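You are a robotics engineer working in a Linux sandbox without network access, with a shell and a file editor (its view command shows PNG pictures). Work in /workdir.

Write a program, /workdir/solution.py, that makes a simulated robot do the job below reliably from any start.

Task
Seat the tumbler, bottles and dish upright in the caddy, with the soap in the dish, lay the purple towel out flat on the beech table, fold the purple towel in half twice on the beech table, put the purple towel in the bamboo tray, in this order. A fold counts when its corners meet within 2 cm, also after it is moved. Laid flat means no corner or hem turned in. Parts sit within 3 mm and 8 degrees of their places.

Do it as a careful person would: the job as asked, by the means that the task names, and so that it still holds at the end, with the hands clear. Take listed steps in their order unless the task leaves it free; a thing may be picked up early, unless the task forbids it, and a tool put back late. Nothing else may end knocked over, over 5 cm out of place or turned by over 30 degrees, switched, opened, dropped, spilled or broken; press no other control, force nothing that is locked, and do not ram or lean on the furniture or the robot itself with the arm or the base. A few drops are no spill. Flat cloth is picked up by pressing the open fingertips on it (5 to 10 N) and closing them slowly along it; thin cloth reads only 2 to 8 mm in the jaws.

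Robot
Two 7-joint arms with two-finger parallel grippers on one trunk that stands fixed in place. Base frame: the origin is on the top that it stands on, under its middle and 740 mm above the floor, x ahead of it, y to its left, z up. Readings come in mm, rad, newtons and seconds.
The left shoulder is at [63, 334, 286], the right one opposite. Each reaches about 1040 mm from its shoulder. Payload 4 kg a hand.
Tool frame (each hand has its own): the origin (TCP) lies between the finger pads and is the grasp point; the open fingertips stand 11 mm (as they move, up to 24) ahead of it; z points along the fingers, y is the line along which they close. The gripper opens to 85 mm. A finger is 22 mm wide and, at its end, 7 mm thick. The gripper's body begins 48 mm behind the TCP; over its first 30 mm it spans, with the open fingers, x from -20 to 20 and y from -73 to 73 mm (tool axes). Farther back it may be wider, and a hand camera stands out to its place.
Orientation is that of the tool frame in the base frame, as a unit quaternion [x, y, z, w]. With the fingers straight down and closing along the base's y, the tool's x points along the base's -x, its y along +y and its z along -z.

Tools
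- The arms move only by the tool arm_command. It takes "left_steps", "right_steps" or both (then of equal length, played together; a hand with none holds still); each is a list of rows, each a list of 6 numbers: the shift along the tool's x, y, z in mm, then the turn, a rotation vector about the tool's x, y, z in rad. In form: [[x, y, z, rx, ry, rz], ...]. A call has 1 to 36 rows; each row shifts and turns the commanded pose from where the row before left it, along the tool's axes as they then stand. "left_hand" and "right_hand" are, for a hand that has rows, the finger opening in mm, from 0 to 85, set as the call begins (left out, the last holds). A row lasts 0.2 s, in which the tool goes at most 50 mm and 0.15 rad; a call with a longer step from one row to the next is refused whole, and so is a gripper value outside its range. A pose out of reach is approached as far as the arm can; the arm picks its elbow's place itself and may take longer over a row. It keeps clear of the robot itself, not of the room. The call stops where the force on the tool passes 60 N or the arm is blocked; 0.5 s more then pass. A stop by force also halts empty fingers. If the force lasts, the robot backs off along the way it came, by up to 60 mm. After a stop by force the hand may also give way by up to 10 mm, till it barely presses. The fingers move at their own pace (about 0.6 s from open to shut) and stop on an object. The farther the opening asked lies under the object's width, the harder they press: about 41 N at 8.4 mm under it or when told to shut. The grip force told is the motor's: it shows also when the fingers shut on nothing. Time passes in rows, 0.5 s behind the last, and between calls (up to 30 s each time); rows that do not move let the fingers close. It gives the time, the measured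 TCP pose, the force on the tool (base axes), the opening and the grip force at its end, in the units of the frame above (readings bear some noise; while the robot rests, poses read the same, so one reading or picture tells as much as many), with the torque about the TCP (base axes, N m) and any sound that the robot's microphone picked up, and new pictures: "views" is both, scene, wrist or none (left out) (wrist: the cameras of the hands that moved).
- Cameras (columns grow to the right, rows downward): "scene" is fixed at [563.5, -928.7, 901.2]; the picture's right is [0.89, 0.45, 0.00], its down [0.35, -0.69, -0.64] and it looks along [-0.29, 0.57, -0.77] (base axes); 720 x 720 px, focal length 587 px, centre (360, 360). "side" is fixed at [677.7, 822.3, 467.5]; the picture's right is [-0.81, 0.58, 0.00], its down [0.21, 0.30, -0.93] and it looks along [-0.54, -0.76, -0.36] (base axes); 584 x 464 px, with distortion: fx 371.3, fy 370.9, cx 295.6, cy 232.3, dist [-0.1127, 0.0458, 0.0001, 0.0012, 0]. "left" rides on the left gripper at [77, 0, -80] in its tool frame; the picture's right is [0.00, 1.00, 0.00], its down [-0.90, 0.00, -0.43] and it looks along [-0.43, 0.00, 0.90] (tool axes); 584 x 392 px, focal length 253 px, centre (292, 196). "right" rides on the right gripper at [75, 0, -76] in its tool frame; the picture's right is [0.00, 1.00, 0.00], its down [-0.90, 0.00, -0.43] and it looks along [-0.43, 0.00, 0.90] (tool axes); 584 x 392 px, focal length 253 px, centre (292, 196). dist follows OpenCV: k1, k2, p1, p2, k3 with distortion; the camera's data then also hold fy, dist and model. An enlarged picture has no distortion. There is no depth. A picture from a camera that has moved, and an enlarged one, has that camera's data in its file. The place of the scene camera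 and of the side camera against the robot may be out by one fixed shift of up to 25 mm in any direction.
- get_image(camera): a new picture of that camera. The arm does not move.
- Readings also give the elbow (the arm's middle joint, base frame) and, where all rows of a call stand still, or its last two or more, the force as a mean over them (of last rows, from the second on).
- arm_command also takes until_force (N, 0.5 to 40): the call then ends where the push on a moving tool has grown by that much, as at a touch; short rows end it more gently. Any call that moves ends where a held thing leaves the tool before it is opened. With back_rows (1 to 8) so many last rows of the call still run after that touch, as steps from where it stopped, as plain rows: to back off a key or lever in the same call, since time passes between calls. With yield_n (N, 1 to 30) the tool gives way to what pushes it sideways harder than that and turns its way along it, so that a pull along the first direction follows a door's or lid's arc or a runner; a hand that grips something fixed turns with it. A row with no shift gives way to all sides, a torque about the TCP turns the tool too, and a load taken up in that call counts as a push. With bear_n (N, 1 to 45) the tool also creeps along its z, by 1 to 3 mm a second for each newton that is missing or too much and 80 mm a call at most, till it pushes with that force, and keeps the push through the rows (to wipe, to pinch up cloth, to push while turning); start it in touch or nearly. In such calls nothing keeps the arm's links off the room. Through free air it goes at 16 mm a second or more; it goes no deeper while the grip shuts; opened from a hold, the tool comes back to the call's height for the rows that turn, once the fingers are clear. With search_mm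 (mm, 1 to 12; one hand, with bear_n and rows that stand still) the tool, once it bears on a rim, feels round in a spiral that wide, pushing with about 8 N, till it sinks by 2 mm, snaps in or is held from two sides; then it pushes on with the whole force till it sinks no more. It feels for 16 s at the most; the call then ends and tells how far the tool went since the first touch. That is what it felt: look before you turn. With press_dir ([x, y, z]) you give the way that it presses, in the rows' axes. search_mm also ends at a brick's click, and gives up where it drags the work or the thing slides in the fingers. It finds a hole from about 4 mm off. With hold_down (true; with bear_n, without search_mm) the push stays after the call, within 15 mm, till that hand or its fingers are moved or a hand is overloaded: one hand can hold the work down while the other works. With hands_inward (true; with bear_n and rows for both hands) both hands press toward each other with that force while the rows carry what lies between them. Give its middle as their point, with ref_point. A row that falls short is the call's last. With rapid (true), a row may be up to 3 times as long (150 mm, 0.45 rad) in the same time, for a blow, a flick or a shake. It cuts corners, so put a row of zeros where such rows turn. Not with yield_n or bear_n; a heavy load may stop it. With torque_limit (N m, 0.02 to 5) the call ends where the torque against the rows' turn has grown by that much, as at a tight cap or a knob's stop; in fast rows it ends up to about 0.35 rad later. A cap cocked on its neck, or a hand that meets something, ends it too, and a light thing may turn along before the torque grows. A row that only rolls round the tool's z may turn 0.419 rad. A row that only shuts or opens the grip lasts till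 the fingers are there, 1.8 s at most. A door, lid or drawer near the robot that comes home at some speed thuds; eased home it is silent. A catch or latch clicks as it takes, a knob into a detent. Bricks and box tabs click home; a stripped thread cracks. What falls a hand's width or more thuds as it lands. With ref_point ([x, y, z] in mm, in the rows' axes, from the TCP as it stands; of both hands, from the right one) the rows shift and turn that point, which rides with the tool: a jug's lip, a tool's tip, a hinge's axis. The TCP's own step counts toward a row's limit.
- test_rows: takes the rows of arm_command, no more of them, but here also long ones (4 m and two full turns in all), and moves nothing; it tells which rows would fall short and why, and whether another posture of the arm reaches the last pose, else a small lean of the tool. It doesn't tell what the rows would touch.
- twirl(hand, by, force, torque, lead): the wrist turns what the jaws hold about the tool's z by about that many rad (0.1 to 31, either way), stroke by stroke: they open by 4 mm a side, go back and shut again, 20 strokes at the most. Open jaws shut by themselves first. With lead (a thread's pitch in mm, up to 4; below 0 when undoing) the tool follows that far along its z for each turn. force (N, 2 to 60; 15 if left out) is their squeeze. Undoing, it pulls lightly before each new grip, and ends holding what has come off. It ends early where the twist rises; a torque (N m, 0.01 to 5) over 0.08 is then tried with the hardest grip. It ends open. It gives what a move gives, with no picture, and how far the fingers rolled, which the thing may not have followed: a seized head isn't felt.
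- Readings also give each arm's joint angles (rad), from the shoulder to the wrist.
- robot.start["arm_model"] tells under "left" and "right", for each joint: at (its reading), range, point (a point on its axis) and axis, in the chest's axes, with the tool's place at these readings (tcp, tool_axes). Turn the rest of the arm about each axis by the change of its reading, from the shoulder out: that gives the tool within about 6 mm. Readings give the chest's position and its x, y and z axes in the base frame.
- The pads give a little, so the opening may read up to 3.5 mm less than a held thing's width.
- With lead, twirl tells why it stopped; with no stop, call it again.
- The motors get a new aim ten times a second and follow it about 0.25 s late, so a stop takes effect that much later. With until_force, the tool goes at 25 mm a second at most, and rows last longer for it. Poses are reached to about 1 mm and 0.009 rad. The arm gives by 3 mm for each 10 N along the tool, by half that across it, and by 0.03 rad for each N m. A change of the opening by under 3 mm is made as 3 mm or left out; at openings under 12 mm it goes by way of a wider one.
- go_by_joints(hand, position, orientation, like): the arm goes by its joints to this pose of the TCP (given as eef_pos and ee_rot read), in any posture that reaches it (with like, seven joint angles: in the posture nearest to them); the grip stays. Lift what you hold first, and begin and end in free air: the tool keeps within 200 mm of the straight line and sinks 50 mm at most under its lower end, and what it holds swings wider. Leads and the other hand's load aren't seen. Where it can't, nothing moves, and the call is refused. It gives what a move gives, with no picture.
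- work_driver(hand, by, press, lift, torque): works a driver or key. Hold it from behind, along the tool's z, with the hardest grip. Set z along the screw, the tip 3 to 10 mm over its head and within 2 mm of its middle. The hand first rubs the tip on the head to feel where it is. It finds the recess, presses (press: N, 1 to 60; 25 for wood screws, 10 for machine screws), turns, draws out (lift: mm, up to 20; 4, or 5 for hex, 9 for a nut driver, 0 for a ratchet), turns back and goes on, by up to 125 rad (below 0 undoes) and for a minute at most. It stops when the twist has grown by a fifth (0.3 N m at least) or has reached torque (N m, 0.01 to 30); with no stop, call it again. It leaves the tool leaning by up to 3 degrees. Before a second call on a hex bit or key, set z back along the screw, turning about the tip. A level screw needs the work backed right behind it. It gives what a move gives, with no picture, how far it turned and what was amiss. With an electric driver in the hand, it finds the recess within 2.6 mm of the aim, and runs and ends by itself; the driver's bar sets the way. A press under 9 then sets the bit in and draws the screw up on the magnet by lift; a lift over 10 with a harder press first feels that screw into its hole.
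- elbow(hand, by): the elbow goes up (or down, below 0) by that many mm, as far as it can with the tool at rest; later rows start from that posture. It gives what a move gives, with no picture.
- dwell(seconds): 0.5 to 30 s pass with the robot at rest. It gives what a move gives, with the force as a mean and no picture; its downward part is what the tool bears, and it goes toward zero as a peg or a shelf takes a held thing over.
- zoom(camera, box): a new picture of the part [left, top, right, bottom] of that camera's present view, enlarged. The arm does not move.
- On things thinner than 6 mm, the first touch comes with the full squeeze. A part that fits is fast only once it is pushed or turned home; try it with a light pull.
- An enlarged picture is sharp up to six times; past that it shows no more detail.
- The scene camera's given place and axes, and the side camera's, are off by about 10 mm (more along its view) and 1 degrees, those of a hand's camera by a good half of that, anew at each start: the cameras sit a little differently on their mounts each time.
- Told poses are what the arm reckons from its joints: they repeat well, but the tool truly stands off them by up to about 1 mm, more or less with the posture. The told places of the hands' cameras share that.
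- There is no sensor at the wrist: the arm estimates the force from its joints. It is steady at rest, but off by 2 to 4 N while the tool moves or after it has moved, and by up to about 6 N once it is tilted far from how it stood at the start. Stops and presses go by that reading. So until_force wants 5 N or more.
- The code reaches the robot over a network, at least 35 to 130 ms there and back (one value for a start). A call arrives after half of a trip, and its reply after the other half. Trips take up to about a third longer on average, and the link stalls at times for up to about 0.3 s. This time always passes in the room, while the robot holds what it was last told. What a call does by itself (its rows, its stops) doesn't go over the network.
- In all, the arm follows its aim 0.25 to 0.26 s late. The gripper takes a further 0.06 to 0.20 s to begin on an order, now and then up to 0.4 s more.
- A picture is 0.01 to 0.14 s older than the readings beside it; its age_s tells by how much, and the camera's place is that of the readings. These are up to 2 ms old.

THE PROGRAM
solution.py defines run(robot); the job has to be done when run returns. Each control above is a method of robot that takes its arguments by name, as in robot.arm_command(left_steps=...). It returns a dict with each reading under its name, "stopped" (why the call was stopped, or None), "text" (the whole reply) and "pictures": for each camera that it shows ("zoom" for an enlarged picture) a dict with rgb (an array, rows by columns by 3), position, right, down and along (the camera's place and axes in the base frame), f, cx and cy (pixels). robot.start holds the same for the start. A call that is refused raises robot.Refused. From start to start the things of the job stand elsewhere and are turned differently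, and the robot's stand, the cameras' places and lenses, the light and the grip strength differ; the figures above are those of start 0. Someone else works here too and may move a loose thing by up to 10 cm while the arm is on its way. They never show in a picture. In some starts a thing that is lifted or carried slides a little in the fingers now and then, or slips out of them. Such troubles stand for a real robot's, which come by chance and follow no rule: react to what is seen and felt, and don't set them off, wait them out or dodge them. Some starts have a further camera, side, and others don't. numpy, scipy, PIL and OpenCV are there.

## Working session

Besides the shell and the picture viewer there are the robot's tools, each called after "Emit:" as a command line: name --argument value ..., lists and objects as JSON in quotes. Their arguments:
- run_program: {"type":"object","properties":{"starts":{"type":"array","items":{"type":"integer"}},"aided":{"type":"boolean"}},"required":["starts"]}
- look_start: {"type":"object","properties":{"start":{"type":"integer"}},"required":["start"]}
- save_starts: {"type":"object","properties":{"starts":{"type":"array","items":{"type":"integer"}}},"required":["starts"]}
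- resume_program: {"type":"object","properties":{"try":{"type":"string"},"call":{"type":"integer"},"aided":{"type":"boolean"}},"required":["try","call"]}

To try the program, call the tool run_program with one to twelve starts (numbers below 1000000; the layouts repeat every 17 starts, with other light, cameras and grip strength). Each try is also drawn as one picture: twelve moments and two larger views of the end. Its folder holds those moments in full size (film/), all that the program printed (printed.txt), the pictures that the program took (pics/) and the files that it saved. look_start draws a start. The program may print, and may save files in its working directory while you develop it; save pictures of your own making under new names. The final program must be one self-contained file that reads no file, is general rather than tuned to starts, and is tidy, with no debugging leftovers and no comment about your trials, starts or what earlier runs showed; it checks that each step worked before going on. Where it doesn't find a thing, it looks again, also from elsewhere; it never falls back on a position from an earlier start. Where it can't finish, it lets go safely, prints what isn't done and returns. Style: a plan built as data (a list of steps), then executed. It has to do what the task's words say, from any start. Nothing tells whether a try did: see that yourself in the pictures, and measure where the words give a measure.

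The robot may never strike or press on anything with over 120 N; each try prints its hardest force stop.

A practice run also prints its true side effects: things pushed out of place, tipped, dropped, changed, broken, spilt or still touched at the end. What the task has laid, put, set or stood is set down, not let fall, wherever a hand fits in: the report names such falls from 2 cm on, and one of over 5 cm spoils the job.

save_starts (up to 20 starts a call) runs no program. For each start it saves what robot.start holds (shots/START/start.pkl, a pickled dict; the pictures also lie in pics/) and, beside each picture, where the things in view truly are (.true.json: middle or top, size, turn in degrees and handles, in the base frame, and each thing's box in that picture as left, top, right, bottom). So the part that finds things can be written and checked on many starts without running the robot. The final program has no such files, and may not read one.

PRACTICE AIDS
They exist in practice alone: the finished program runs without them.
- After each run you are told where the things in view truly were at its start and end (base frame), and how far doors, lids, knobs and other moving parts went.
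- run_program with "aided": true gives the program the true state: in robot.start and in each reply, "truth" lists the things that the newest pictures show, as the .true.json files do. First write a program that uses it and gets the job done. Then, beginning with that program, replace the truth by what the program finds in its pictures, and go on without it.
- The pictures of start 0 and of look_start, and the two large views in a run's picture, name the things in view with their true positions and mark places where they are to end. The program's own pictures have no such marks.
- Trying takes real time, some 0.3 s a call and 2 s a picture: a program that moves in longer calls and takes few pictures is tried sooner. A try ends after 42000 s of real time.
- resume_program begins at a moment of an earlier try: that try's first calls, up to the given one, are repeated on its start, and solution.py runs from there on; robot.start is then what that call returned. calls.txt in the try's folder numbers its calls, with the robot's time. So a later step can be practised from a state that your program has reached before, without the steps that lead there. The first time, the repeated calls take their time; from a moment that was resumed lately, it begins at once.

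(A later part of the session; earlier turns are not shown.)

```bash
cd /workdir; wc -l dev/p*.py dev/x22.py dev/dbg.py; cat dev/p1_core.py
```

```text
   466 dev/p1_core.py
   480 dev/p2_caddy.py
   234 dev/p2a_see.py
   734 dev/p3_towel.py
    65 dev/p4_plan.py
    12 dev/pi.py
    18 dev/pi2.py
    15 dev/plan.py
    82 dev/x22.py
    34 dev/dbg.py
  2140 total
"""Fills the bathroom caddy, then spreads the towel, folds it twice and puts it in the tray.

Lengths are in mm and angles in degrees, in the robot's base frame.
"""
from collections import Counter, namedtuple
from contextlib import suppress
from copy import copy
from functools import partial
from itertools import combinations, product

import cv2
import numpy as np
from scipy import ndimage
from scipy.optimize import least_squares
from scipy.spatial.transform import Rotation

LEFT, RIGHT = 'left', 'right'
HANDS = (LEFT, RIGHT)
OTHER = {LEFT: RIGHT, RIGHT: LEFT}
SIDE = {LEFT: 1, RIGHT: -1}
SHOULDER = {LEFT: np.array([60., 330., 286.]), RIGHT: np.array([60., -330., 286.])}
UPPER_ARM, FOREARM, WRIST_TO_TCP = 420.8, 314.3, 309.5
WIDE_OPEN = 85
TABLE_FRONT = 570.
TOOL_DOWN = np.diag([-1., 1., -1.])
UP = np.array([0., 0., 1.])
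CUBE = np.array(list(product((-1., 1.), repeat=3)))


class Trouble(Exception):
    """A step did not work as it should."""


# ---------------------------------------------------------------- geometry

def wrap(angle):
    return (angle + 180) % 360 - 180


def direction(angle):
    return np.array([np.cos(np.radians(angle)), np.sin(np.radians(angle))])


def bearing(vector):
    return np.degrees(np.arctan2(vector[1], vector[0]))


def length(vector):
    return np.linalg.norm(vector, axis=-1)


def unit(vector):
    return vector / np.maximum(length(vector), 1e-9)[..., None]


def across(vector):
    """The plane vector turned a quarter turn to the left."""
    return np.stack([-vector[..., 1], vector[..., 0]], axis=-1)


def cross(a, b):
    return a[..., 0] * b[..., 1] - a[..., 1] * b[..., 0]


def turn(vector):
    return Rotation.from_rotvec(vector, degrees=True).as_matrix()


def tool_axes(yaw, lean=(0., 0.)):
    return turn([lean[1], -lean[0], 0]) @ turn([0, 0, yaw]) @ TOOL_DOWN


class Pose(namedtuple('Pose', 'position yaw lean', defaults=[(0., 0.)])):
    """A tool pose. The hand camera looks the way of `yaw`; the fingers point down,
    tipped toward the plane vector `lean` by that vector's length in degrees."""

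    @property
    def axes(self):
        return tool_axes(self.yaw, self.lean)


def offset(pose, shift):
    return pose._replace(position=pose.position + shift)


def pose_of(position, axes):
    lean = np.degrees(np.arccos(np.clip(-axes[2, 2], -1, 1))) * direction(bearing(axes[:, 2]))
    upright = turn([lean[1], -lean[0], 0]).T @ axes
    return Pose(np.array(position, float), bearing(-upright[:, 0]), lean)


def finger_reach(opening):
    """How far the fingertips stand ahead of the TCP."""
    return np.sqrt(3266 - (opening / 2 - 5.5) ** 2) - 32.9


def heading(hand, position):
    return bearing(np.asarray(position[:2]) - SHOULDER[hand][:2])


def wrist_twist(hand, position, yaw):
    """About the last joint's angle; the joint cannot pass half a turn."""
    return wrap(yaw - heading(hand, position) - 180)


def between(hand, first, last, count):
    """Evenly spaced poses from one to another, with the wrist turning the way that it can."""
    ends = [[*p.position, heading(hand, p.position) + 180 + wrist_twist(hand, p.position, p.yaw), *p.lean] for p in (first, last)]
    return [Pose(q[:3], q[3], q[4:]) for q in np.linspace(*ends, count)]


def easier_yaw(hand, position, yaw):
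    """Of the two yaws with the same closing line, the one that twists the wrist less."""
    return min((yaw, yaw + 180), key=lambda y: abs(wrist_twist(hand, position, y)))


def elbow_and_wrist(hand, position, axes):
    """Where these joints are with the elbow up."""
    wrist = position - WRIST_TO_TCP * axes[:, 2] - SHOULDER[hand]
    span = np.clip(length(wrist), 110, 734)
    slope = (np.arctan2(length(wrist[:2]), wrist[2])
             - np.arccos((UPPER_ARM ** 2 + span ** 2 - FOREARM ** 2) / (2 * UPPER_ARM * span)))
    return SHOULDER[hand] + UPPER_ARM * np.r_[np.sin(slope) * unit(wrist[:2]), np.cos(slope)], SHOULDER[hand] + wrist


def last_joint(hand, pose):
    """The last joint's angle, also for a leaning tool."""
    elbow, wrist = elbow_and_wrist(hand, pose.position, pose.axes)
    return bearing((wrist - elbow) @ pose.axes)


def reach_margin(hand, position, axes):
    """Positive where the arm takes this pose with ease and its elbow stays over the table."""
    elbow, wrist = elbow_and_wrist(hand, position, axes)
    span, radius = length(wrist - SHOULDER[hand]), length((wrist - SHOULDER[hand])[:2])
    bend = np.degrees(np.arccos(np.clip(unit(wrist - elbow) @ axes[:, 2], -1, 1)))
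    return min(span - 265, 705 - span, 3 * (110 - bend), elbow[0] + 80, radius - 70)


def balls(start, end, radius):
    """A rod as a row of balls (x, y, z, radius)."""
    count = int(length(np.subtract(end, start)) / radius) + 2
    return np.column_stack([np.linspace(start, end, count), np.full(count, float(radius))])


def gap(these, those):
    return np.min(length(these[:, None, :3] - those[:, :3]) - these[:, None, 3] - those[:, 3])


HAND_BODY = np.vstack([
    balls((0, 0, -310), (0, 0, -115), 46),      # wrist
    balls((0, -50, -70), (0, 50, -70), 22),     # knuckles
    balls((-45, 0, -85), (-45, 0, -115), 20),   # cable box
    balls((45, 0, -110), (80, 0, -88), 19),     # camera
    balls((62, -32, -152), (62, 32, -152), 24)])
HAND_SHAPE = np.vstack([HAND_BODY, balls((0, 0, -50), (0, 0, 10), 16)])
TRUNK_SHAPE = np.vstack([
    balls((0, 0, 0), (0, 0, 900), 18), balls((0, 0, 0), (0, 0, 30), 46), balls((-90, 0, 108), (45, 0, 108), 26),
    *[balls(shoulder * (1, 1, 0), shoulder, 52) for shoulder in SHOULDER.values()]])


def hand_shape(position, axes):
    return np.column_stack([position + HAND_SHAPE[:, :3] @ axes.T, HAND_SHAPE[:, 3]])


def arm_shape(hand, position, axes):
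    elbow, wrist = elbow_and_wrist(hand, position, axes)
    return np.vstack([balls(SHOULDER[hand], elbow, 50), balls(elbow, wrist, 46), hand_shape(position, axes)])


def arms_gap(poses):
    return gap(*(arm_shape(hand, poses[hand].position, poses[hand].axes) for hand in HANDS))


# ---------------------------------------------------------------- the arms

class Arms:
    """Motion and readings."""

    def __init__(self, robot):
        self.robot = robot
        self.state = dict(robot.start)
        self.lenses = {hand: self._lens(hand) for hand in HANDS}
        self.table_colour = {hand: np.zeros(3) for hand in HANDS}
        self.obstacles = TRUNK_SHAPE

    def call(self, name, **arguments):
        try:
            reply = getattr(self.robot, name)(**arguments)
        except self.robot.Refused as refusal:
            raise Trouble(f'{name} was refused: {refusal}') from refusal
        self.state.update(reply)
        return reply

    def position(self, hand):
        return np.array(self.state[f'{hand}_eef_pos'], float)

    def axes(self, hand):
        return Rotation.from_quat(self.state[f'{hand}_ee_rot']).as_matrix()

    def pose(self, hand):
        return pose_of(self.position(hand), self.axes(hand))

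    def poses(self):
        return {hand: self.pose(hand) for hand in HANDS}

    def opening(self, hand):
        return self.state[f'{hand}_opening']

    def force(self, hand):
        return np.array(self.state[f'{hand}_contact_force'], float)

    def reachable(self, hand, point, yaw, along=None, lean=(0., 0.), ahead=0.):
        """The pose with the point so far ahead of the TCP, and the least further lean (along a line) that it needs."""
        lines = [direction(heading(hand, point)), direction(0)] if along is None else [along]
        for tip, line in product(sorted(range(-45, 76, 3), key=abs), lines):
            axes = tool_axes(yaw, lean + tip * line)
            position = np.asarray(point, float) - ahead * axes[:, 2]
            if reach_margin(hand, position, axes) > 0 and gap(hand_shape(position, axes), self.obstacles) > 10:
                return Pose(position, yaw, lean + tip * line)
        raise Trouble(f'the {hand} hand cannot reach {np.round(point)}')

    def shifted(self, hand, shift):
        pose = self.pose(hand)
        return self.reachable(hand, pose.position + shift, pose.yaw, lean=pose.lean)

    def at_height(self, hand, height):
        pose = self.pose(hand)
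        return self.reachable(hand, (*pose.position[:2], height), pose.yaw)

    def in_the_open(self, hand, height):
        """The pose at this height over the hand, brought out from between the arms' bases and off the other hand."""
        x, _, z = self.position(hand)
        return self.shifted(hand, (max(250 - x, 0), 60 * SIDE[hand] * (arms_gap(self.poses()) < 80), height - z))

    def _waypoints(self, hand, poses):
        """The present pose and the given ones as vectors, each yaw wound into the wrist's range."""
        here = self.pose(hand)
        joint = -SIDE[hand] * np.degrees(self.state[f'{hand}_joint angles'][6])
        twists = [joint + wrap(wrist_twist(hand, here.position, here.yaw) - joint)]
        for previous, pose in zip([here] + poses, poses):
            twist = wrist_twist(hand, pose.position, pose.yaw)
            if abs(wrap(pose.yaw - previous.yaw)) < 1:
                twist = twists[-1] + wrap(twist - twists[-1])
            twists.append(twist)
        return np.array([[*pose.position, heading(hand, pose.position) + 180 + twist, *pose.lean]
                         for pose, twist in zip([here] + poses, twists)])

    def _check_way(self, tracks):
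        """Refuses a move that would bring a hand against an obstacle, or the arms against each other."""
        gaps = []
        for moment in zip(*tracks.values()):
            poses = self.poses() | dict(zip(tracks, moment))
            gaps.append([arms_gap(poses)] + [gap(hand_shape(p.position, p.axes), self.obstacles) for p in moment])
        if np.any(np.min(gaps, axis=0) < np.minimum(gaps[0], 0) - 2):
            raise Trouble('the way is not clear')

    def raise_elbow(self, hand):
        """Brings an elbow that has wandered back to where the clearance checks take it to be."""
        elbow, _ = elbow_and_wrist(hand, self.position(hand), self.axes(hand))
        if length(elbow - self.state[f'{hand}_elbow']) > 90:
            self.call('elbow', hand=hand, by=float(elbow[2] - self.state[f'{hand}_elbow'][2] + 10))

    def move(self, paths, step=45., swing=8., openings=None, rest=0, **options):
        """Takes each hand through its poses. Returns whether a touch that was asked for ended the move."""
        paths = {hand: path if isinstance(path, list) else [path] for hand, path in paths.items()}
        points = {hand: self._waypoints(hand, path) for hand, path in paths.items()}
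        legs = np.array([np.diff(p, axis=0) for p in points.values()])
        counts = np.ceil(np.maximum(length(legs[..., :3]) / step, 1.03 * length(legs[..., 3:]) / swing).max(axis=0))
        times = np.concatenate([[0]] + [i + np.arange(1, n + 1) / n for i, n in enumerate(np.maximum(counts, 1))])
        tracks, rows = {}, {}
        for hand, p in points.items():
            line = np.array([np.interp(times, np.arange(len(p)), column) for column in p.T]).T
            track = tracks[hand] = [Pose(q[:3], q[3], q[4:]) for q in line]
            rows[hand] = [[*(a.axes.T @ (b.position - a.position)), *Rotation.from_matrix(a.axes.T @ b.axes).as_rotvec()]
                          for a, b in zip(track, track[1:])] + [[0.] * 6] * rest
        self._check_way(tracks)
        options.update({f'{hand}_hand': float(np.clip(width, 0, WIDE_OPEN)) for hand, width in (openings or {}).items()})
        for first in range(0, len(times) - 1 + rest, 36):
            part = {f'{hand}_steps': np.array(r[first:first + 36]).tolist() for hand, r in rows.items()}
            stopped = self.call('arm_command', **part, **options)['stopped']
            if stopped and 'until_force' in options and 'left the tool' not in stopped:
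                return True
            if stopped:
                raise Trouble(stopped)
        for hand, p in points.items():
            if length(self.position(hand) - p[-1, :3]) > 20:
                raise Trouble(f'the {hand} hand fell short of {np.round(p[-1, :3])}')
            if p[-1, 2] > 200:
                self.raise_elbow(hand)
        return False

    def straighten(self, hand):
        """Brings an arm that hangs free back into its usual posture if its joints have wandered from that."""
        joints, here = np.array(self.state[f'{hand}_joint angles']), self.pose(hand)
        flipped = joints[5] < 0 or abs(joints[4]) > 2.2
        if flipped:
            here = Pose(np.r_[here.position[:2], max(here.position[2], 320.)], heading(hand, here.position) + 180)
            joints[4:] = 0., 1.5, 0.
        if flipped or abs(joints[2]) > 0.85:
            elbow, wrist = elbow_and_wrist(hand, here.position, here.axes)
            upper, fore = unit(elbow - SHOULDER[hand]), unit(wrist - elbow)
            facing = heading(hand, wrist)
            joints[:4] = -SIDE[hand] * np.radians(facing), np.arcsin(upper[:2] @ direction(facing)), 0., np.arccos(upper @ fore)
            self.call('go_by_joints', hand=hand, position=here.position.tolist(),
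                      orientation=Rotation.from_matrix(here.axes).as_quat().tolist(), like=joints.tolist())

    def grip(self, openings, rows=1, **options):
        for hand, width in openings.items():
            options.update({f'{hand}_hand': float(np.clip(width, 0, WIDE_OPEN)), f'{hand}_steps': [[0.] * 6] * rows})
        return self.call('arm_command', **options)

    def view(self, hand, points=None):
        """A picture from a hand's camera, enlarged to the given points if there are any."""
        if points is None:
            picture = self.call('get_image', camera=hand)['pictures'][hand]
        else:
            lens = self.lenses[hand]
            pixels = np.clip(lens.pixel((points - self.position(hand)) @ self.axes(hand)), 0, lens.size)
            half = lens.size / 2 * np.clip(np.max((np.ptp(pixels, axis=0) + 16) / lens.size), 0.2, 1)
            middle = np.clip((pixels.min(axis=0) + pixels.max(axis=0)) / 2, half, lens.size - half)
            box = np.round(np.r_[middle - half, middle + half]).astype(int).tolist()
            picture = self.call('zoom', camera=hand, box=box)['pictures']['zoom']
        return View(picture, self.axes(hand), self.lenses[hand].fix, self.table_colour[hand])

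    def _lens(self, hand):
        """The first view of a hand's camera, put into the tool's frame."""
        picture, axes = dict(self.state['pictures'][hand]), self.axes(hand)
        picture['position'] = picture['position'] - self.position(hand)
        picture.update({key: np.dot(picture[key], axes) for key in ('position', 'right', 'down', 'along')})
        return View(picture, np.eye(3), np.zeros(6))

    def calibrate(self, centres):
        """Turns each hand about its camera, and finds from the views how the camera sits on its mount."""
        views = {hand: [] for hand in centres}
        for hand in centres:
            self.straighten(hand)
        for spin, tip in ((-85, 0), (0, 20), (0, -20), (85, 0)):
            poses = {}
            for hand, centre in centres.items():
                yaw = heading(hand, centre) + 180 + SIDE[hand] * spin
                lean = tip * across(direction(yaw)) - 8 * direction(yaw)
                poses[hand] = Pose(centre - tool_axes(yaw, lean) @ self.lenses[hand].origin, yaw, lean)
            self.move(poses, openings={hand: WIDE_OPEN for hand in centres}, rest=1)
            for hand in centres:
                views[hand].append(self.view(hand))
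        for hand, centre in centres.items():
            self.lenses[hand].refit(align(views[hand], centre[:2]))
            self.table_colour[hand] = table_colour(views[hand], centre[:2])

    def is_calibrated(self):
        return all(0 < length(lens.fix[:3]) < 40 and length(lens.fix[3:]) < 4 for lens in self.lenses.values())

    def lift_clear(self):
        for hand in HANDS:
            with suppress(Trouble):
                self.move({hand: offset(self.pose(hand), max(0, 300 - self.position(hand)[2]) * UP)})


# ---------------------------------------------------------------- pictures

class View:
    """A picture with its camera; `fix` is the camera's shift and turn on its mount."""

    def __init__(self, picture, mount, fix, table=(0., 0., 0.)):
        self.table_colour, self._tinted = table, {}
        self.rgb = np.asarray(picture['rgb'])
        self.focal = float(picture['f'])
        self.centre = np.array([picture['cx'], picture['cy']], float) - 0.5
        self.size = np.array(self.rgb.shape[1::-1])
        self.mount = mount
        self.hidden = np.zeros(self.rgb.shape[:2], np.uint8)
        self.told_origin = np.array(picture['position'], float)
        told = np.array([picture['right'], picture['down'], picture['along']], float).T
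        self.told_axes = Rotation.from_matrix(told).as_matrix()
        self.refit(fix)

    def refit(self, fix):
        self.fix = fix
        self.origin = self.told_origin + self.mount @ fix[:3]
        self.axes = turn(self.mount @ fix[3:]) @ self.told_axes

    def pixel(self, points):
        local = (np.asarray(points) - self.origin) @ self.axes
        return self.centre + self.focal * local[..., :2] / np.maximum(local[..., 2:], 1.)

    def ray(self, pixels):
        flat = (np.asarray(pixels, float) - self.centre) / self.focal
        return unit(flat @ self.axes[:, :2].T + self.axes[:, 2])

    def on_plane(self, pixels, height):
        ray = self.ray(pixels)
        return self.origin + ray * ((height - self.origin[2]) / np.minimum(ray[..., 2], -0.05))[..., None]

    def logs(self, blur=0.8):
        """The logarithms of red, green and blue."""
        return np.moveaxis(np.log(cv2.GaussianBlur(self.rgb.astype(np.float32), (0, 0), blur) + 8), 2, 0)

    def tinted(self, tint):
        """The weighted sum of the colours' logarithms, less that of the table."""
        if tuple(tint) not in self._tinted:
            self._tinted[tuple(tint)] = np.float32(np.tensordot(tint, self.logs(), 1) - np.dot(tint, self.table_colour))
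        return self._tinted[tuple(tint)]

    def without(self, shapes):
        """This view, less what lies behind some convex shapes, each given by its points."""
        view = copy(self)
        view.hidden = self.hidden.copy()
        for points in shapes:
            cv2.fillConvexPoly(view.hidden, cv2.convexHull(np.int32(np.clip(self.pixel(points), -9999, 9999))), 1)
        return view

    def clear(self, pixels, margin=3):
        """Which pixels lie in the picture and are not hidden, as by the camera's own open fingers."""
        column, row = np.moveaxis(np.clip(pixels, 0, self.size - 1).astype(int), -1, 0)
        inside = np.all((pixels >= margin) & (pixels < self.size - margin), axis=-1) & (self.hidden[row, column] == 0)
        in_tool = self.ray(pixels) @ self.mount
        ahead, aside = -in_tool[..., 0] / in_tool[..., 2], np.abs(in_tool[..., 1] / in_tool[..., 2])
        return inside & (ahead < np.where(aside < 0.36, 1.25, 0.66))


def sample(image, pixels):
    pixels = np.asarray(pixels)
    return ndimage.map_coordinates(image, [pixels[..., 1], pixels[..., 0]], order=1, mode='nearest')


def lifted(points, height):
    """Plane points as points in space at the given height."""
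    points = np.asarray(points, float)
    return np.concatenate([points, np.full(points.shape[:-1] + (1,), float(height))], axis=-1)


def table_colour(views, middle):
    """The logarithms of red, green and blue on the table, which is most of what is bright round a spot."""
    spots = lifted(middle + np.stack(np.meshgrid(*[np.arange(-210, 211, 10)] * 2), axis=-1), 0)
    logs = np.hstack([[sample(log, pixels[view.clear(pixels)]) for log in view.logs()]
                      for view, pixels in ((view, view.pixel(spots)) for view in views)])
    return np.median(logs[:, logs[0] > np.median(logs[0])], axis=1)


def align(views, middle):
    """The camera's shift and turn on its mount that make views from one spot agree; the views take it on."""
    xs, ys = np.arange(middle[0] - 260, TABLE_FRONT + 20, 1.5), middle[1] + np.arange(-260, 260, 1.5)
    grid = lifted(np.stack(np.meshgrid(xs, ys), axis=-1), 8)
    greys = [view.logs(0.6).mean(axis=0) for view in views]
    clear = [ndimage.binary_erosion(view.clear(view.pixel(grid)), iterations=12)[::3, ::3] for view in views]
    usual = np.array([5, 5, 5, 0.5, 0.5, 0.5])

    def mismatch(fix, blur):
        plans = []
        for view, grey in zip(views, greys):
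            view.refit(fix * usual)
            plan = cv2.remap(grey, view.pixel(grid).astype(np.float32), None, cv2.INTER_CUBIC, None, cv2.BORDER_REPLICATE)
            plans.append((cv2.GaussianBlur(plan, (0, 0), blur) - cv2.GaussianBlur(plan, (0, 0), 2.5 * blur))[::3, ::3])
        return np.concatenate([40 * (plans[i] - plans[j])[clear[i] & clear[j]]
                               for i, j in combinations(range(len(views)), 2)] + [fix])

    fix = np.zeros(6)
    for blur in (6, 6, 6, 3, 3, 3, 1.5, 1.5, 1.2, 1.2):
        errors = mismatch(fix, blur)
        slopes = np.column_stack([(mismatch(fix + step, blur) - errors) / 0.1 for step in 0.1 * np.eye(6)])
        weights = 1 / np.sqrt(1 + errors ** 2)
        fix -= np.linalg.lstsq(slopes * weights[:, None], errors * weights, rcond=None)[0]
    for view in views:
        view.refit(fix * usual)
    return fix * usual
```

```bash
cd /workdir; cat dev/p2_caddy.py
```

```text
# ---------------------------------------------------------------- filling the caddy

COUNTS = ((TUMBLER, 1), (BOTTLE, 3), (DISH, 1), (SOAP, 1))
GRIP_HEIGHT = {TUMBLER.name: 52., BOTTLE.name: 42., DISH.name: 8.5, SOAP.name: 14.}     # of the fingertips over the foot
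SEAT_DEPTH = {TUMBLER.name: 18., BOTTLE.name: 20., DISH.name: 10., SOAP.name: 13.}
SEAT_DOUBT = (3, 3, 5, 2, 2, 3)
FINGER_ROOM, SQUEEZE, LOOK_HEIGHT = 16., 6., 215.
# Angles between the tool and a part's axis, the best first, by whether the part lies before and after it is moved.
PITCHES = {(False, False): (0, 12, 22, 30, 38), (True, False): (45, 54, 63, 72), (True, True): (90, 78, 102, 66, 114, 54, 126, 45, 135)}
SURVEY_SPOTS = [[(250, -395), (450, -395), (450, -585), (250, -585)],
                [(120, -600), (330, -680), (520, -500), (330, -450), (250, -200), (450, -200)]]

# A way to move a part: the tool's poses where it takes it and where it sets it down, and how high it carries it.
Transfer = namedtuple('Transfer', 'cost part seat pick place height')


def fingers(opening):
    """Each finger as balls, in the tool's frame."""
    tip, half = finger_reach(opening), opening / 2
    return [np.vstack([*[balls((x, side * (half + 5), tip - 5), (x, side * (half + 8), -15), 5.5) for x in (-5.5, 5.5)],
                       balls((0, side * (half + 15), -20), (0, side * (32 + half / 2), -55), 14)]) for side in (-1, 1)]


def is_round(kind):
    return kind.size[0] == kind.size[1]


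def grip_on(part, spin, pitch):
    """The tool's pose for holding a part across its width, spun about the part's axis and pitched away from it."""
    axes, width = turn((0, 0, spin)) @ turn((0, pitch, 0)) @ TOOL_DOWN, part.kind.size[1]
    if part.tilt > 50:
        tip = 0.62 * part.kind.size[2] * UP + (12 - 11 * abs(axes[2, 2])) * axes[:, 2]
    else:
        tip = (GRIP_HEIGHT[part.kind.name] + 11 * abs(axes[2, 0])) * UP + 8 * is_round(part.kind) * axes[:, 2] * (1, 1, 0)
    return tip - finger_reach(width) * axes[:, 2], axes


def tool_at(thing, grip):
    return pose_of(thing.place(grip[0]), thing.axes @ grip[1])


def way_out(part):
    return UP if part.tilt > 50 else part.axes[:, 2]


def misfit(part, seat):
    """The turn that sets a part as its seat wants it."""
    upright = Rotation.align_vectors([seat.axes[:, 2]], [part.axes[:, 2]])[0].as_matrix()
    twist = 0 if is_round(part.kind) else wrap(2 * bearing(upright @ part.axes[:, 0] @ seat.axes)) / 2
    return turn(-twist * seat.axes[:, 2]) @ upright


def sits_in(part, seat):
    error = (part.middle - seat.middle) @ seat.axes
    angle = np.degrees(Rotation.from_matrix(misfit(part, seat)).magnitude())
    return length(error[:2]) < (2.6 if part.kind is SOAP else 6) and abs(error[2]) < 4 and angle < 7


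class CaddyWork:
    """Finds the caddy and its parts with the right hand's camera, and seats the parts with that hand."""

    def __init__(self, arms):
        self.arms, self.caddy, self.parts, self.views = arms, None, [], []
        self.measured = False   # whether the caddy's place is known closely
        self.touched = False    # whether any part has been taken up yet
        self.way_back = None    # where the part in the jaws was taken
        self.outermost = 0.     # the y up to which there is known to be table

    # ---- looking

    def view_from(self, spot, height, yaw, points=None):
        inward = SHOULDER[RIGHT][:2] - spot
        self.go(self.arms.reachable(RIGHT, (*spot, height), yaw, lean=max(0, 320 - length(inward)) / 5 * unit(inward)))
        return self.arms.view(RIGHT, points)

    def nearest_first(self, spots):
        return min(spots, spots[::-1], key=lambda s: length(s[0] - self.arms.position(RIGHT)[:2]))

    def look_at(self, points, heights=(LOOK_HEIGHT, LOOK_HEIGHT)):
        """Enlarged views of some points from either side."""
        middle = points.mean(axis=0)[:2]
        facing = heading(RIGHT, middle)
        middle = middle + max(0, 220 - length(middle - SHOULDER[RIGHT][:2])) * direction(facing)
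        spots = self.nearest_first([middle + side * direction(facing + 90) for side in (-125, 125)])
        return [self.view_from(spot, height, facing + 180, points) for spot, height in zip(spots, heights)]

    def side_views(self):
        """Two views with the caddy lying across them."""
        middle, along = self.caddy.position[:2], unit(self.caddy.axes[:2, 0])
        along = along * np.sign(along @ (middle - SHOULDER[RIGHT][:2]))
        middle = middle + max(0, 270 - length(middle - SHOULDER[RIGHT][:2])) * along
        yaw = easier_yaw(RIGHT, middle, bearing(along) + 90)
        spots = self.nearest_first([middle - 35 * direction(yaw) + 45 * along, middle + 95 * direction(yaw) - 25 * along])
        return [self.view_from(spot, 240, yaw, self.caddy.place((0, 0, 55) + CUBE * (145, 37, 50))) for spot in spots]

    def go(self, pose, opening=None):
        """Moves the hand to a pose, over all that stands on the table."""
        path = []
        if self.arms.position(RIGHT)[2] > LOOK_HEIGHT - 10 and not self.way_back:
            self.arms.straighten(RIGHT)
        for low in (p for p in (self.arms.pose(RIGHT), pose) if p.position[2] < LOOK_HEIGHT - 30):
            highs = [Pose(np.r_[low.position[:2], LOOK_HEIGHT - 15], low.yaw, share * low.lean) for share in (1, 0.75, 0.5, 0.25)]
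            path.append(next((p for p in highs if reach_margin(RIGHT, p.position, p.axes) > -12), highs[0]))
        if opening is None and not self.way_back:
            opening = WIDE_OPEN
        self.arms.move({RIGHT: path + [pose]}, rest=1, openings={RIGHT: opening} if opening else None)

    def survey(self):
        """Finds the caddy, the parts that sit in it and the loose parts anew."""
        found = []
        for spots in SURVEY_SPOTS:
            self.views = []
            for spot in self.nearest_first(spots):
                self.go(self.arms.reachable(RIGHT, (*spot, 340), 90))
                self.views.append(self.arms.view(RIGHT))
            found += find_parts(self.views, (0, 18, 34) if self.touched else (0,))
            self.parts = self.pick_out(self.seated() + found)
            located = self.touched and self.inspect()
            if not located:
                caddy, share = find_rims(CADDY, self.views, found)
                if share > 0.3:
                    self.take_caddy(caddy)
                    located = not self.touched or self.inspect()
            self.parts = self.pick_out(self.seated() + self.loose() + found)
            self.outermost = min([self.outermost] + [part.middle[1] for part in self.parts])
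            NOTE('survey', self.caddy, located, *self.parts)
            if located and len(self.parts) == 6:
                return
        if not located:
            raise Trouble('the caddy was not found')

    @staticmethod
    def pick_out(found):
        """As many parts of each kind as there are to be, the first ones first, none of them twice."""
        parts = []
        for part in found:
            if not any(part.same(p) for p in parts):
                parts.append(part)
        return [part for kind, count in COUNTS for part in [p for p in parts if p.kind is kind][:count]]

    def inspect(self, drag=np.zeros(3)):
        """Finds the caddy again, which may have been dragged, and what sits in it. Returns whether it was there."""
        views = self.side_views()
        if not self.refit_caddy(views, (6, 6, 2, 3, 1.5, 3), [share * drag for share in (0, 0.5, 1)[:1 + int(length(drag))]]):
            return False
        for index in range(6):
            seat = self.seats()[index]
            part, share = fit(seat, views, SEAT_DOUBT)
            NOTE('seat', part, share)
            expected = any(seat.same(p) for p in self.parts)
            self.parts = self.others(seat)
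            if share > (0.3 if expected else 0.45):
                slack = (part.middle - seat.middle) @ seat.axes * (1, 1, 0) * (seat.kind is DISH)
                self.parts.append(seat._replace(position=seat.place(np.clip(slack, -1.2, 1.2))) if sits_in(part, seat)
                                  else part._replace(sunk=-1.))
        return True

    def measure_up(self):
        """Surveys the table, then refines the caddy's place and the camera's mount together from near and far."""
        self.arms.move({LEFT: self.arms.reachable(LEFT, (400, 300, 330), 180)})
        self.survey()
        views = list(self.views)
        for middle in (-60, 60):
            views += self.look_at(self.caddy.place((middle, 0, 25) + CUBE * (85, 37, 0)), (165, 250))
        for spin in (-80, 80):
            views.append(self.close_view(spin))
        self.caddy, share = fit(self.caddy, views, (5, 5, 4, 4, 2, 2, 3, 3, 3, 0.4, 0.4, 0.3), (5, 3, 2, 2), self.parts)
        if share < 0.4:
            raise Trouble('the caddy is not where it was seen')
        self.arms.lenses[RIGHT].refit(views[0].fix)
        self.measured = True

    def is_measured(self):
        return self.measured and len(self.parts) == 6

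    def has_seated(self, count):
        return len(self.seated()) >= count and not self.way_back

    def look_over(self):
        """Looks whether all the parts still sit in the caddy; once one is known not to, seats it again."""
        self.arms.obstacles = TRUNK_SHAPE
        if not self.has_seated(6):
            self.seat_next()
        elif not self.inspect():
            raise Trouble('the caddy is not where it was')

    def close_view(self, spin):
        spot = max((self.caddy.place((x, 0, 0))[:2] for x in (-60, 60)), key=lambda p: length(p - SHOULDER[RIGHT][:2]))
        yaw = heading(RIGHT, spot) + 180 + spin
        self.go(self.arms.reachable(RIGHT, (*(spot + 30 * direction(yaw)), 150), yaw))
        return self.arms.view(RIGHT, self.caddy.points)

    def take_caddy(self, caddy):
        self.parts = [part.carried(self.caddy, caddy) if part.seated else part for part in self.parts]
        self.caddy = caddy

    def refit_caddy(self, views, doubt, shifts=(0,)):
        """Returns whether the views show the caddy near its known place, or that place with one of the shifts."""
        fits = []
        for shift in shifts:
            guess = self.caddy._replace(position=self.caddy.position + shift)
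            parts = [part.carried(self.caddy, guess) if part.seated else part for part in self.parts]
            fits.append(fit(guess, views, doubt, (12, 8, 5, 3, 2)[doubt[0] < 5:], parts))
        caddy, share = max(fits, key=lambda pair: pair[1])
        NOTE('caddy', caddy, share)
        if share > 0.4:
            self.take_caddy(caddy)
        return share > 0.4

    def measure(self, part):
        """Takes a close look at a part that is to be moved."""
        if part.seated:
            return part
        views = self.look_at(part.middle + 55 * CUBE)
        fitted, share = fit(part, views)
        if fitted.tilt < 3.5:
            level = Rotation.align_vectors([UP], [fitted.axes[:, 2]])[0].as_matrix()
            fitted, share = fit(fitted.moved(0, level, fitted.middle), views, (3, 3, 3, 0, 0, 3), reaches=(3, 2))
        NOTE('part', fitted, share)
        if share < 0.4:
            raise Trouble(f'the {part.kind.name} is not where it was')
        self.parts = self.others(part) + [fitted]
        return fitted

    # ---- what goes where

    def seats(self):
        """Each part's place, as that part standing in it."""
        spots = [(TUMBLER, BIG_RING), *[(BOTTLE, at) for at in SMALL_RINGS], (DISH, DISH_SEAT)]
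        seats = [Thing(kind, self.caddy.place((*at, PLATE)), self.caddy.axes, SEAT_DEPTH[kind.name] + 3) for kind, at in spots]
        dish = next((part for part in self.seated() if part.kind is DISH), seats[-1])
        return seats + [Thing(SOAP, dish.place(DISH_FLOOR * UP), dish.axes, SEAT_DEPTH[SOAP.name] + 3)]

    def seated(self):
        return [part for part in self.parts if part.seated]

    def loose(self):
        return [part for part in self.parts if not part.seated]

    def others(self, part):
        return [p for p in self.parts if not part.same(p)]

    def waiting(self):
        """The loose parts with a seat to go to, in the order that lets a hand lean over seats that are still empty."""
        nearness = [length(self.caddy.place((*at, 0))[:2] - SHOULDER[RIGHT][:2]) for at in (BIG_RING, DISH_SEAT)]
        order = ['tumbler', 'bottle', 'dish', 'soap'] if nearness[0] < nearness[1] else ['dish', 'soap', 'bottle', 'tumbler']
        return sorted((part for part in self.loose() if self.free_seats(part)),
                      key=lambda p: (self.caddy.distance(p.position) > 6, order.index(p.kind.name), p.tilt < 50, -p.position[1]))

    def free_seats(self, part):
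        if part.kind is SOAP and not any(p.kind is DISH for p in self.seated()):
            return []
        return [seat for seat in self.seats() if seat.kind is part.kind and not any(seat.same(p) for p in self.others(part))]

    def resting_places(self, part):
        """Where a part could be stood, or a lying one laid another way round: the most open spots that are level."""
        others, size = self.others(part) + [self.caddy], part.kind.size
        spots = [np.array([x, y, 0.]) for x in range(300, 481, 45) for y in np.arange(self.outermost, -400, 35)]
        for spot in sorted(spots, key=lambda s: -min(p.distance(s + 20 * UP) for p in others))[:8]:
            shades = np.median([sample(view.tinted(BRIGHTNESS), view.pixel(spot + ring(size[0] + 30, 3)))
                                for view in self.views], axis=0)
            if np.ptp(shades) < 0.5:
                yield Thing(part.kind, spot, turn((0, 0, heading(RIGHT, spot))))
            for yaw in range(0, 360, 45) if part.tilt > 50 else ():
                axes = turn((0, 0, yaw)) @ turn((0, 90, 0))
                yield Thing(part.kind, spot + size[1] / 2 * UP - size[2] / 2 * axes[:, 2], axes)

    # ---- planning

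    def room(self, pose, opening, things, load=None):
        """How far the hand, and any load, stay off some things and the table in a pose; below zero if it cannot be had."""
        axes, (elbow, wrist) = pose.axes, elbow_and_wrist(RIGHT, pose.position, pose.axes)
        if (reach_margin(RIGHT, pose.position, axes) < -12 or unit(wrist - elbow) @ axes[:, 2] > 0.95
                or max(abs(last_joint(RIGHT, pose)), abs(wrist_twist(RIGHT, pose.position, pose.yaw))) > 160):
            return -1.
        shape = np.vstack([*fingers(opening), HAND_BODY])
        shape[:, :3] = pose.position + shape[:, :3] @ axes.T
        gaps = [gap(shape, self.arms.obstacles) - 5, np.min((shape[:, 2] - shape[:, 3])[-len(HAND_BODY):]) - 10]
        shape = np.vstack([shape, balls(wrist, elbow, 46)] + ([np.pad(load.points[::4], ((0, 0), (0, 1)))] if load else []))
        return min(gaps + [np.min(thing.distance(shape[:, :3]) - shape[:, 3]) for thing in things])

    def holds(self, part, pitch, thing, others):
        """The best tool poses, each with its cost, in which the open hand holds a part that rests as `thing` does."""
        beside = [p for p in others + [self.caddy] if p.kind not in (CADDY, DISH) or p.distance(thing.position) > 6]
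        found = []
        for spin in range(0, 360, 15 if is_round(part.kind) and thing.tilt < 50 else 180):
            pose, room = tool_at(thing, grip_on(part, spin, pitch)), 12.
            for rise in (0, 25, 60):
                if room > 0:
                    room = min(room, self.room(offset(pose, rise * way_out(thing)), part.kind.size[1] + FINGER_ROOM, beside))
            if room > 1.5:
                found.append((60 / room + abs(last_joint(RIGHT, pose)) / 20, pose))
        return sorted(found, key=lambda pair: pair[0])[:3]

    @staticmethod
    def carrying(transfer):
        """The tool's poses as it carries a part from over where it was to over its seat."""
        ends = [offset(pose, (transfer.height - (thing.points if is_round(thing.kind) else thing.position)[..., 2].min()) * way_out(thing))
                for pose, thing in ((transfer.pick, transfer.part), (transfer.place, transfer.seat))]
        return between(RIGHT, *ends, 12)

    def plan(self, part, seats, others):
        """The best way to bring a part into one of the seats past the other parts, or None."""
        if not seats:
            return None
        transfers = []
        pitches = PITCHES[part.tilt > 50, all(seat.tilt > 50 for seat in seats)]
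        for pitch in dict.fromkeys(size * sign for size in pitches for sign in (1, -1)):
            awkward = abs(abs(pitch) - pitches[0]) / 3
            if any(transfer.cost < 10 + awkward for transfer in transfers):
                break
            picks = self.holds(part, pitch, part, others)
            for seat in seats if picks else ():
                transfers += [Transfer(cost + more + awkward, part, seat, pick, place, None)
                              for (cost, pick), (more, place) in product(picks, self.holds(part, pitch, seat, others))]
        for transfer, height in product(sorted(transfers, key=lambda t: t.cost), (62, 90, 120, 170)):
            transfer = transfer._replace(height=height)
            if all(self.room(pose, part.kind.size[1], others + [self.caddy], part.carried(transfer.pick, pose)) > 8
                   for pose in self.carrying(transfer)[1:-1]):
                return transfer
        return None

    def detour(self, part, seats, others):
        """A way to set a part down so that it can be seated from there, or at least stood up."""
        places = list(self.resting_places(part))
        for goals in (seats, [p for p in places if p.tilt < 50 < part.tilt][:1]):
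            ways = []
            for place in places:
                there = goals and self.plan(part, [place], others)
                onward = there and self.plan(place, goals, others)
                if onward:
                    ways.append(there._replace(cost=there.cost + 2 * onward.cost))
                    if ways[-1].cost < 65:
                        break
            if ways:
                return min(ways, key=lambda way: way.cost)
        return None

    def seat_is_open(self, part, others):
        """Whether the hand could hold the part in one of its seats with ease."""
        standing = part._replace(axes=np.eye(3))
        return any(cost < 40 for seat in self.free_seats(part) for pitch in (0, 22, -22, 30, -30)
                   for cost, _ in self.holds(standing, pitch, seat, others))

    def way_in(self, part, seats):
        """A transfer that seats a part or brings it a step nearer to that, and what carries it out."""
        transfer = self.plan(part, seats, self.others(part))
        return (transfer, self.insert) if transfer else (seats and self.detour(part, seats, self.others(part)), self.set_down)

    def way_off(self, part, first, crowded):
        """A transfer that takes a part away from a crowded spot where it hinders the first one, and what carries it out."""
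        others = self.others(part)
        seats = [seat for seat in self.free_seats(part)
                 if not part.seated and self.seat_is_open(first, [p for p in others if not first.same(p)] + [seat])]
        transfer, finish = self.way_in(part, seats)
        if transfer:
            return transfer, finish
        places = [place for place in self.resting_places(part) if (place.tilt > 50) == (part.tilt > 50)
                  and length(place.middle - crowded) > length(part.middle - crowded) + 40]
        return self.plan(part, places, others), self.set_down

    def next_move(self):
        """The next transfer on the way to seating the first part in the order, and what carries it out."""
        first = self.measure(self.waiting()[0])
        transfer, finish = self.way_in(first, self.free_seats(first))
        shut_in = not self.seat_is_open(first, self.others(first)) and self.seat_is_open(first, [])
        crowded = (self.free_seats(first)[0] if shut_in else first).middle
        for neighbour in sorted(self.others(first), key=lambda part: length(part.middle - crowded)):
            if not transfer and (not neighbour.seated or shut_in and is_round(neighbour.kind)):
                transfer, finish = self.way_off(self.measure(neighbour), first, crowded)
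        NOTE('plan', transfer)
        if not transfer:
            raise Trouble(f'the hand finds no way to move the {first.kind.name}')
        return transfer, finish

    # ---- moving a part

    def seat_next(self):
        """Seats one more part; if the hand cannot get at that one, it moves it or its neighbours first."""
        count = len(self.seated())
        for _ in range(6):
            if not self.waiting():
                raise Trouble('no loose part was found')
            transfer, finish = self.next_move()
            finish(transfer, self.pick(transfer))
            if len(self.seated()) > count:
                return
        raise Trouble('no further part went into a seat')

    def pick(self, transfer):
        """Takes hold of the part if it is still there. Returns where it is in the tool's frame."""
        arms, part, pick = self.arms, transfer.part, transfer.pick
        width, out = part.kind.size[1], way_out(part)
        self.go(offset(pick, 55 * out), width + FINGER_ROOM)
        seen, share = fit(part, [self.hand_view(part.middle + 50 * CUBE)], (4, 4, 4, 2, 2, 3))
        NOTE('above', seen, share)
        if share < 0.35 or length(seen.middle - part.middle) > 5:
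            raise Trouble(f'the {part.kind.name} has been moved')
        arms.move({RIGHT: [offset(pick, 12 * out), pick]}, step=5, until_force=9)
        if length(arms.position(RIGHT) - pick.position) > 7:
            raise Trouble(f'the fingers met something beside the {part.kind.name}')
        arms.grip({RIGHT: width - SQUEEZE})
        NOTE('grip', arms.opening(RIGHT), arms.state['right_grip_force'])
        self.parts = self.others(part)
        self.way_back, self.touched = arms.pose(RIGHT), True
        self.check_grip(part.kind)
        held = part.moved(-arms.position(RIGHT), arms.axes(RIGHT).T, arms.position(RIGHT))
        return held._replace(position=held.position - (0, held.middle[1], 0), sunk=-1.)

    def check_grip(self, kind):
        if abs(self.arms.opening(RIGHT) - kind.size[1]) > 5 or self.arms.state['right_grip_force'] < 5:
            raise Trouble(f'the {kind.name} is not in the jaws')

    def hand_view(self, points):
        arms = self.arms
        shapes = [(finger[:, None, :3] + finger[:, None, 3:] * CUBE).reshape(-1, 3) for finger in fingers(arms.opening(RIGHT))]
        return arms.view(RIGHT, points).without(arms.position(RIGHT) + shape @ arms.axes(RIGHT).T for shape in shapes)

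    def set_down(self, transfer, held):
        """Sets the held part down on the table."""
        arms, kind = self.arms, held.kind
        arms.move({RIGHT: self.carrying(transfer) + [offset(transfer.place, 25 * UP)]}, step=30, rest=1)
        self.check_grip(kind)
        arms.move({RIGHT: [offset(transfer.place, rise * UP) for rise in (23, -5)]}, step=2, until_force=6)
        self.parts.append(transfer.seat._replace(position=transfer.seat.position + arms.position(RIGHT) - transfer.place.position))
        self.let_go(kind.size[1] + FINGER_ROOM)

    def insert(self, transfer, held):
        """Lines the held part up with its seat by sight, and lowers it in."""
        arms, kind = self.arms, held.kind
        index = int(np.argmin([length(seat.middle - transfer.seat.middle) + 99 * (seat.kind is not kind) for seat in self.seats()]))
        depth = SEAT_DEPTH[kind.name]
        hover = offset(transfer.place, (depth + 16) * way_out(transfer.seat))
        arms.move({RIGHT: self.carrying(transfer) + [hover]}, step=30, rest=1)
        self.check_grip(kind)
        part = held.moved(arms.position(RIGHT), arms.axes(RIGHT), np.zeros(3))
        if not self.refit_caddy([self.hand_view(self.caddy.points).without([part.points])], (2, 2, 0.5, 0.5, 0.3, 1)):
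            raise Trouble('the caddy is not where it was')
        seat = self.seats()[index]
        rotation, up = misfit(part, seat), seat.axes[:, 2]
        goal = pose_of(seat.position + rotation @ (arms.position(RIGHT) - part.position), rotation @ arms.axes(RIGHT))
        goal = SPOIL(goal, up)
        arms.move({RIGHT: offset(goal, (depth + 8) * up)}, step=5, swing=4, rest=1)
        NOTE('entry', (arms.position(RIGHT) - goal.position) @ seat.axes, held.moved(arms.position(RIGHT), arms.axes(RIGHT), np.zeros(3)))
        arms.move({RIGHT: [offset(goal, rise * up) for rise in (depth + 5, 0)]}, step=2, until_force=6)
        NOTE('short', (arms.position(RIGHT) - goal.position) @ seat.axes)
        if (arms.position(RIGHT) - goal.position) @ up > 0.45 * depth:
            reply = arms.call('arm_command', right_steps=[[0.] * 6], bear_n=8, search_mm=6, press_dir=(-up @ arms.axes(RIGHT)).tolist())
            NOTE('searched', (arms.position(RIGHT) - goal.position) @ seat.axes, reply['text'][:330].replace('\n', ' '))
            if is_round(kind) and (arms.position(RIGHT) - goal.position) @ up > 0.5 * depth:
                arms.move({RIGHT: offset(goal, (depth + 16) * up)}, step=15)
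                raise Trouble(f'the {kind.name} does not go into its seat')
        drag = (arms.position(RIGHT) - goal.position) * (1, 1, 0)
        self.let_go(kind.size[1] + FINGER_ROOM - 4, up)
        self.parts.append(seat)
        if not self.inspect(drag):
            raise Trouble('the caddy is not where it was')

    def let_go(self, opening, up=UP):
        arms = self.arms
        arms.grip({RIGHT: opening})
        self.way_back = None
        arms.move({RIGHT: [offset(arms.pose(RIGHT), rise * up) for rise in (20, 60)]}, step=20)

    def recover(self):
        """Puts anything in the jaws back where it was taken, and surveys the table again."""
        arms, back = self.arms, self.way_back
        if back and arms.state['right_grip_force'] > 5:
            if length(arms.position(RIGHT) - back.position) > 10:
                self.go(offset(back, 35 * UP))
                arms.move({RIGHT: back}, step=3, until_force=7)
        if back:
            self.let_go(min(arms.opening(RIGHT) + FINGER_ROOM + SQUEEZE, WIDE_OPEN))
        arms.move({RIGHT: offset(arms.pose(RIGHT), max(0, 160 - arms.position(RIGHT)[2]) * UP)})
        self.survey()


def NOTE(*a): pass
def SPOIL(goal, up): return goal
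```

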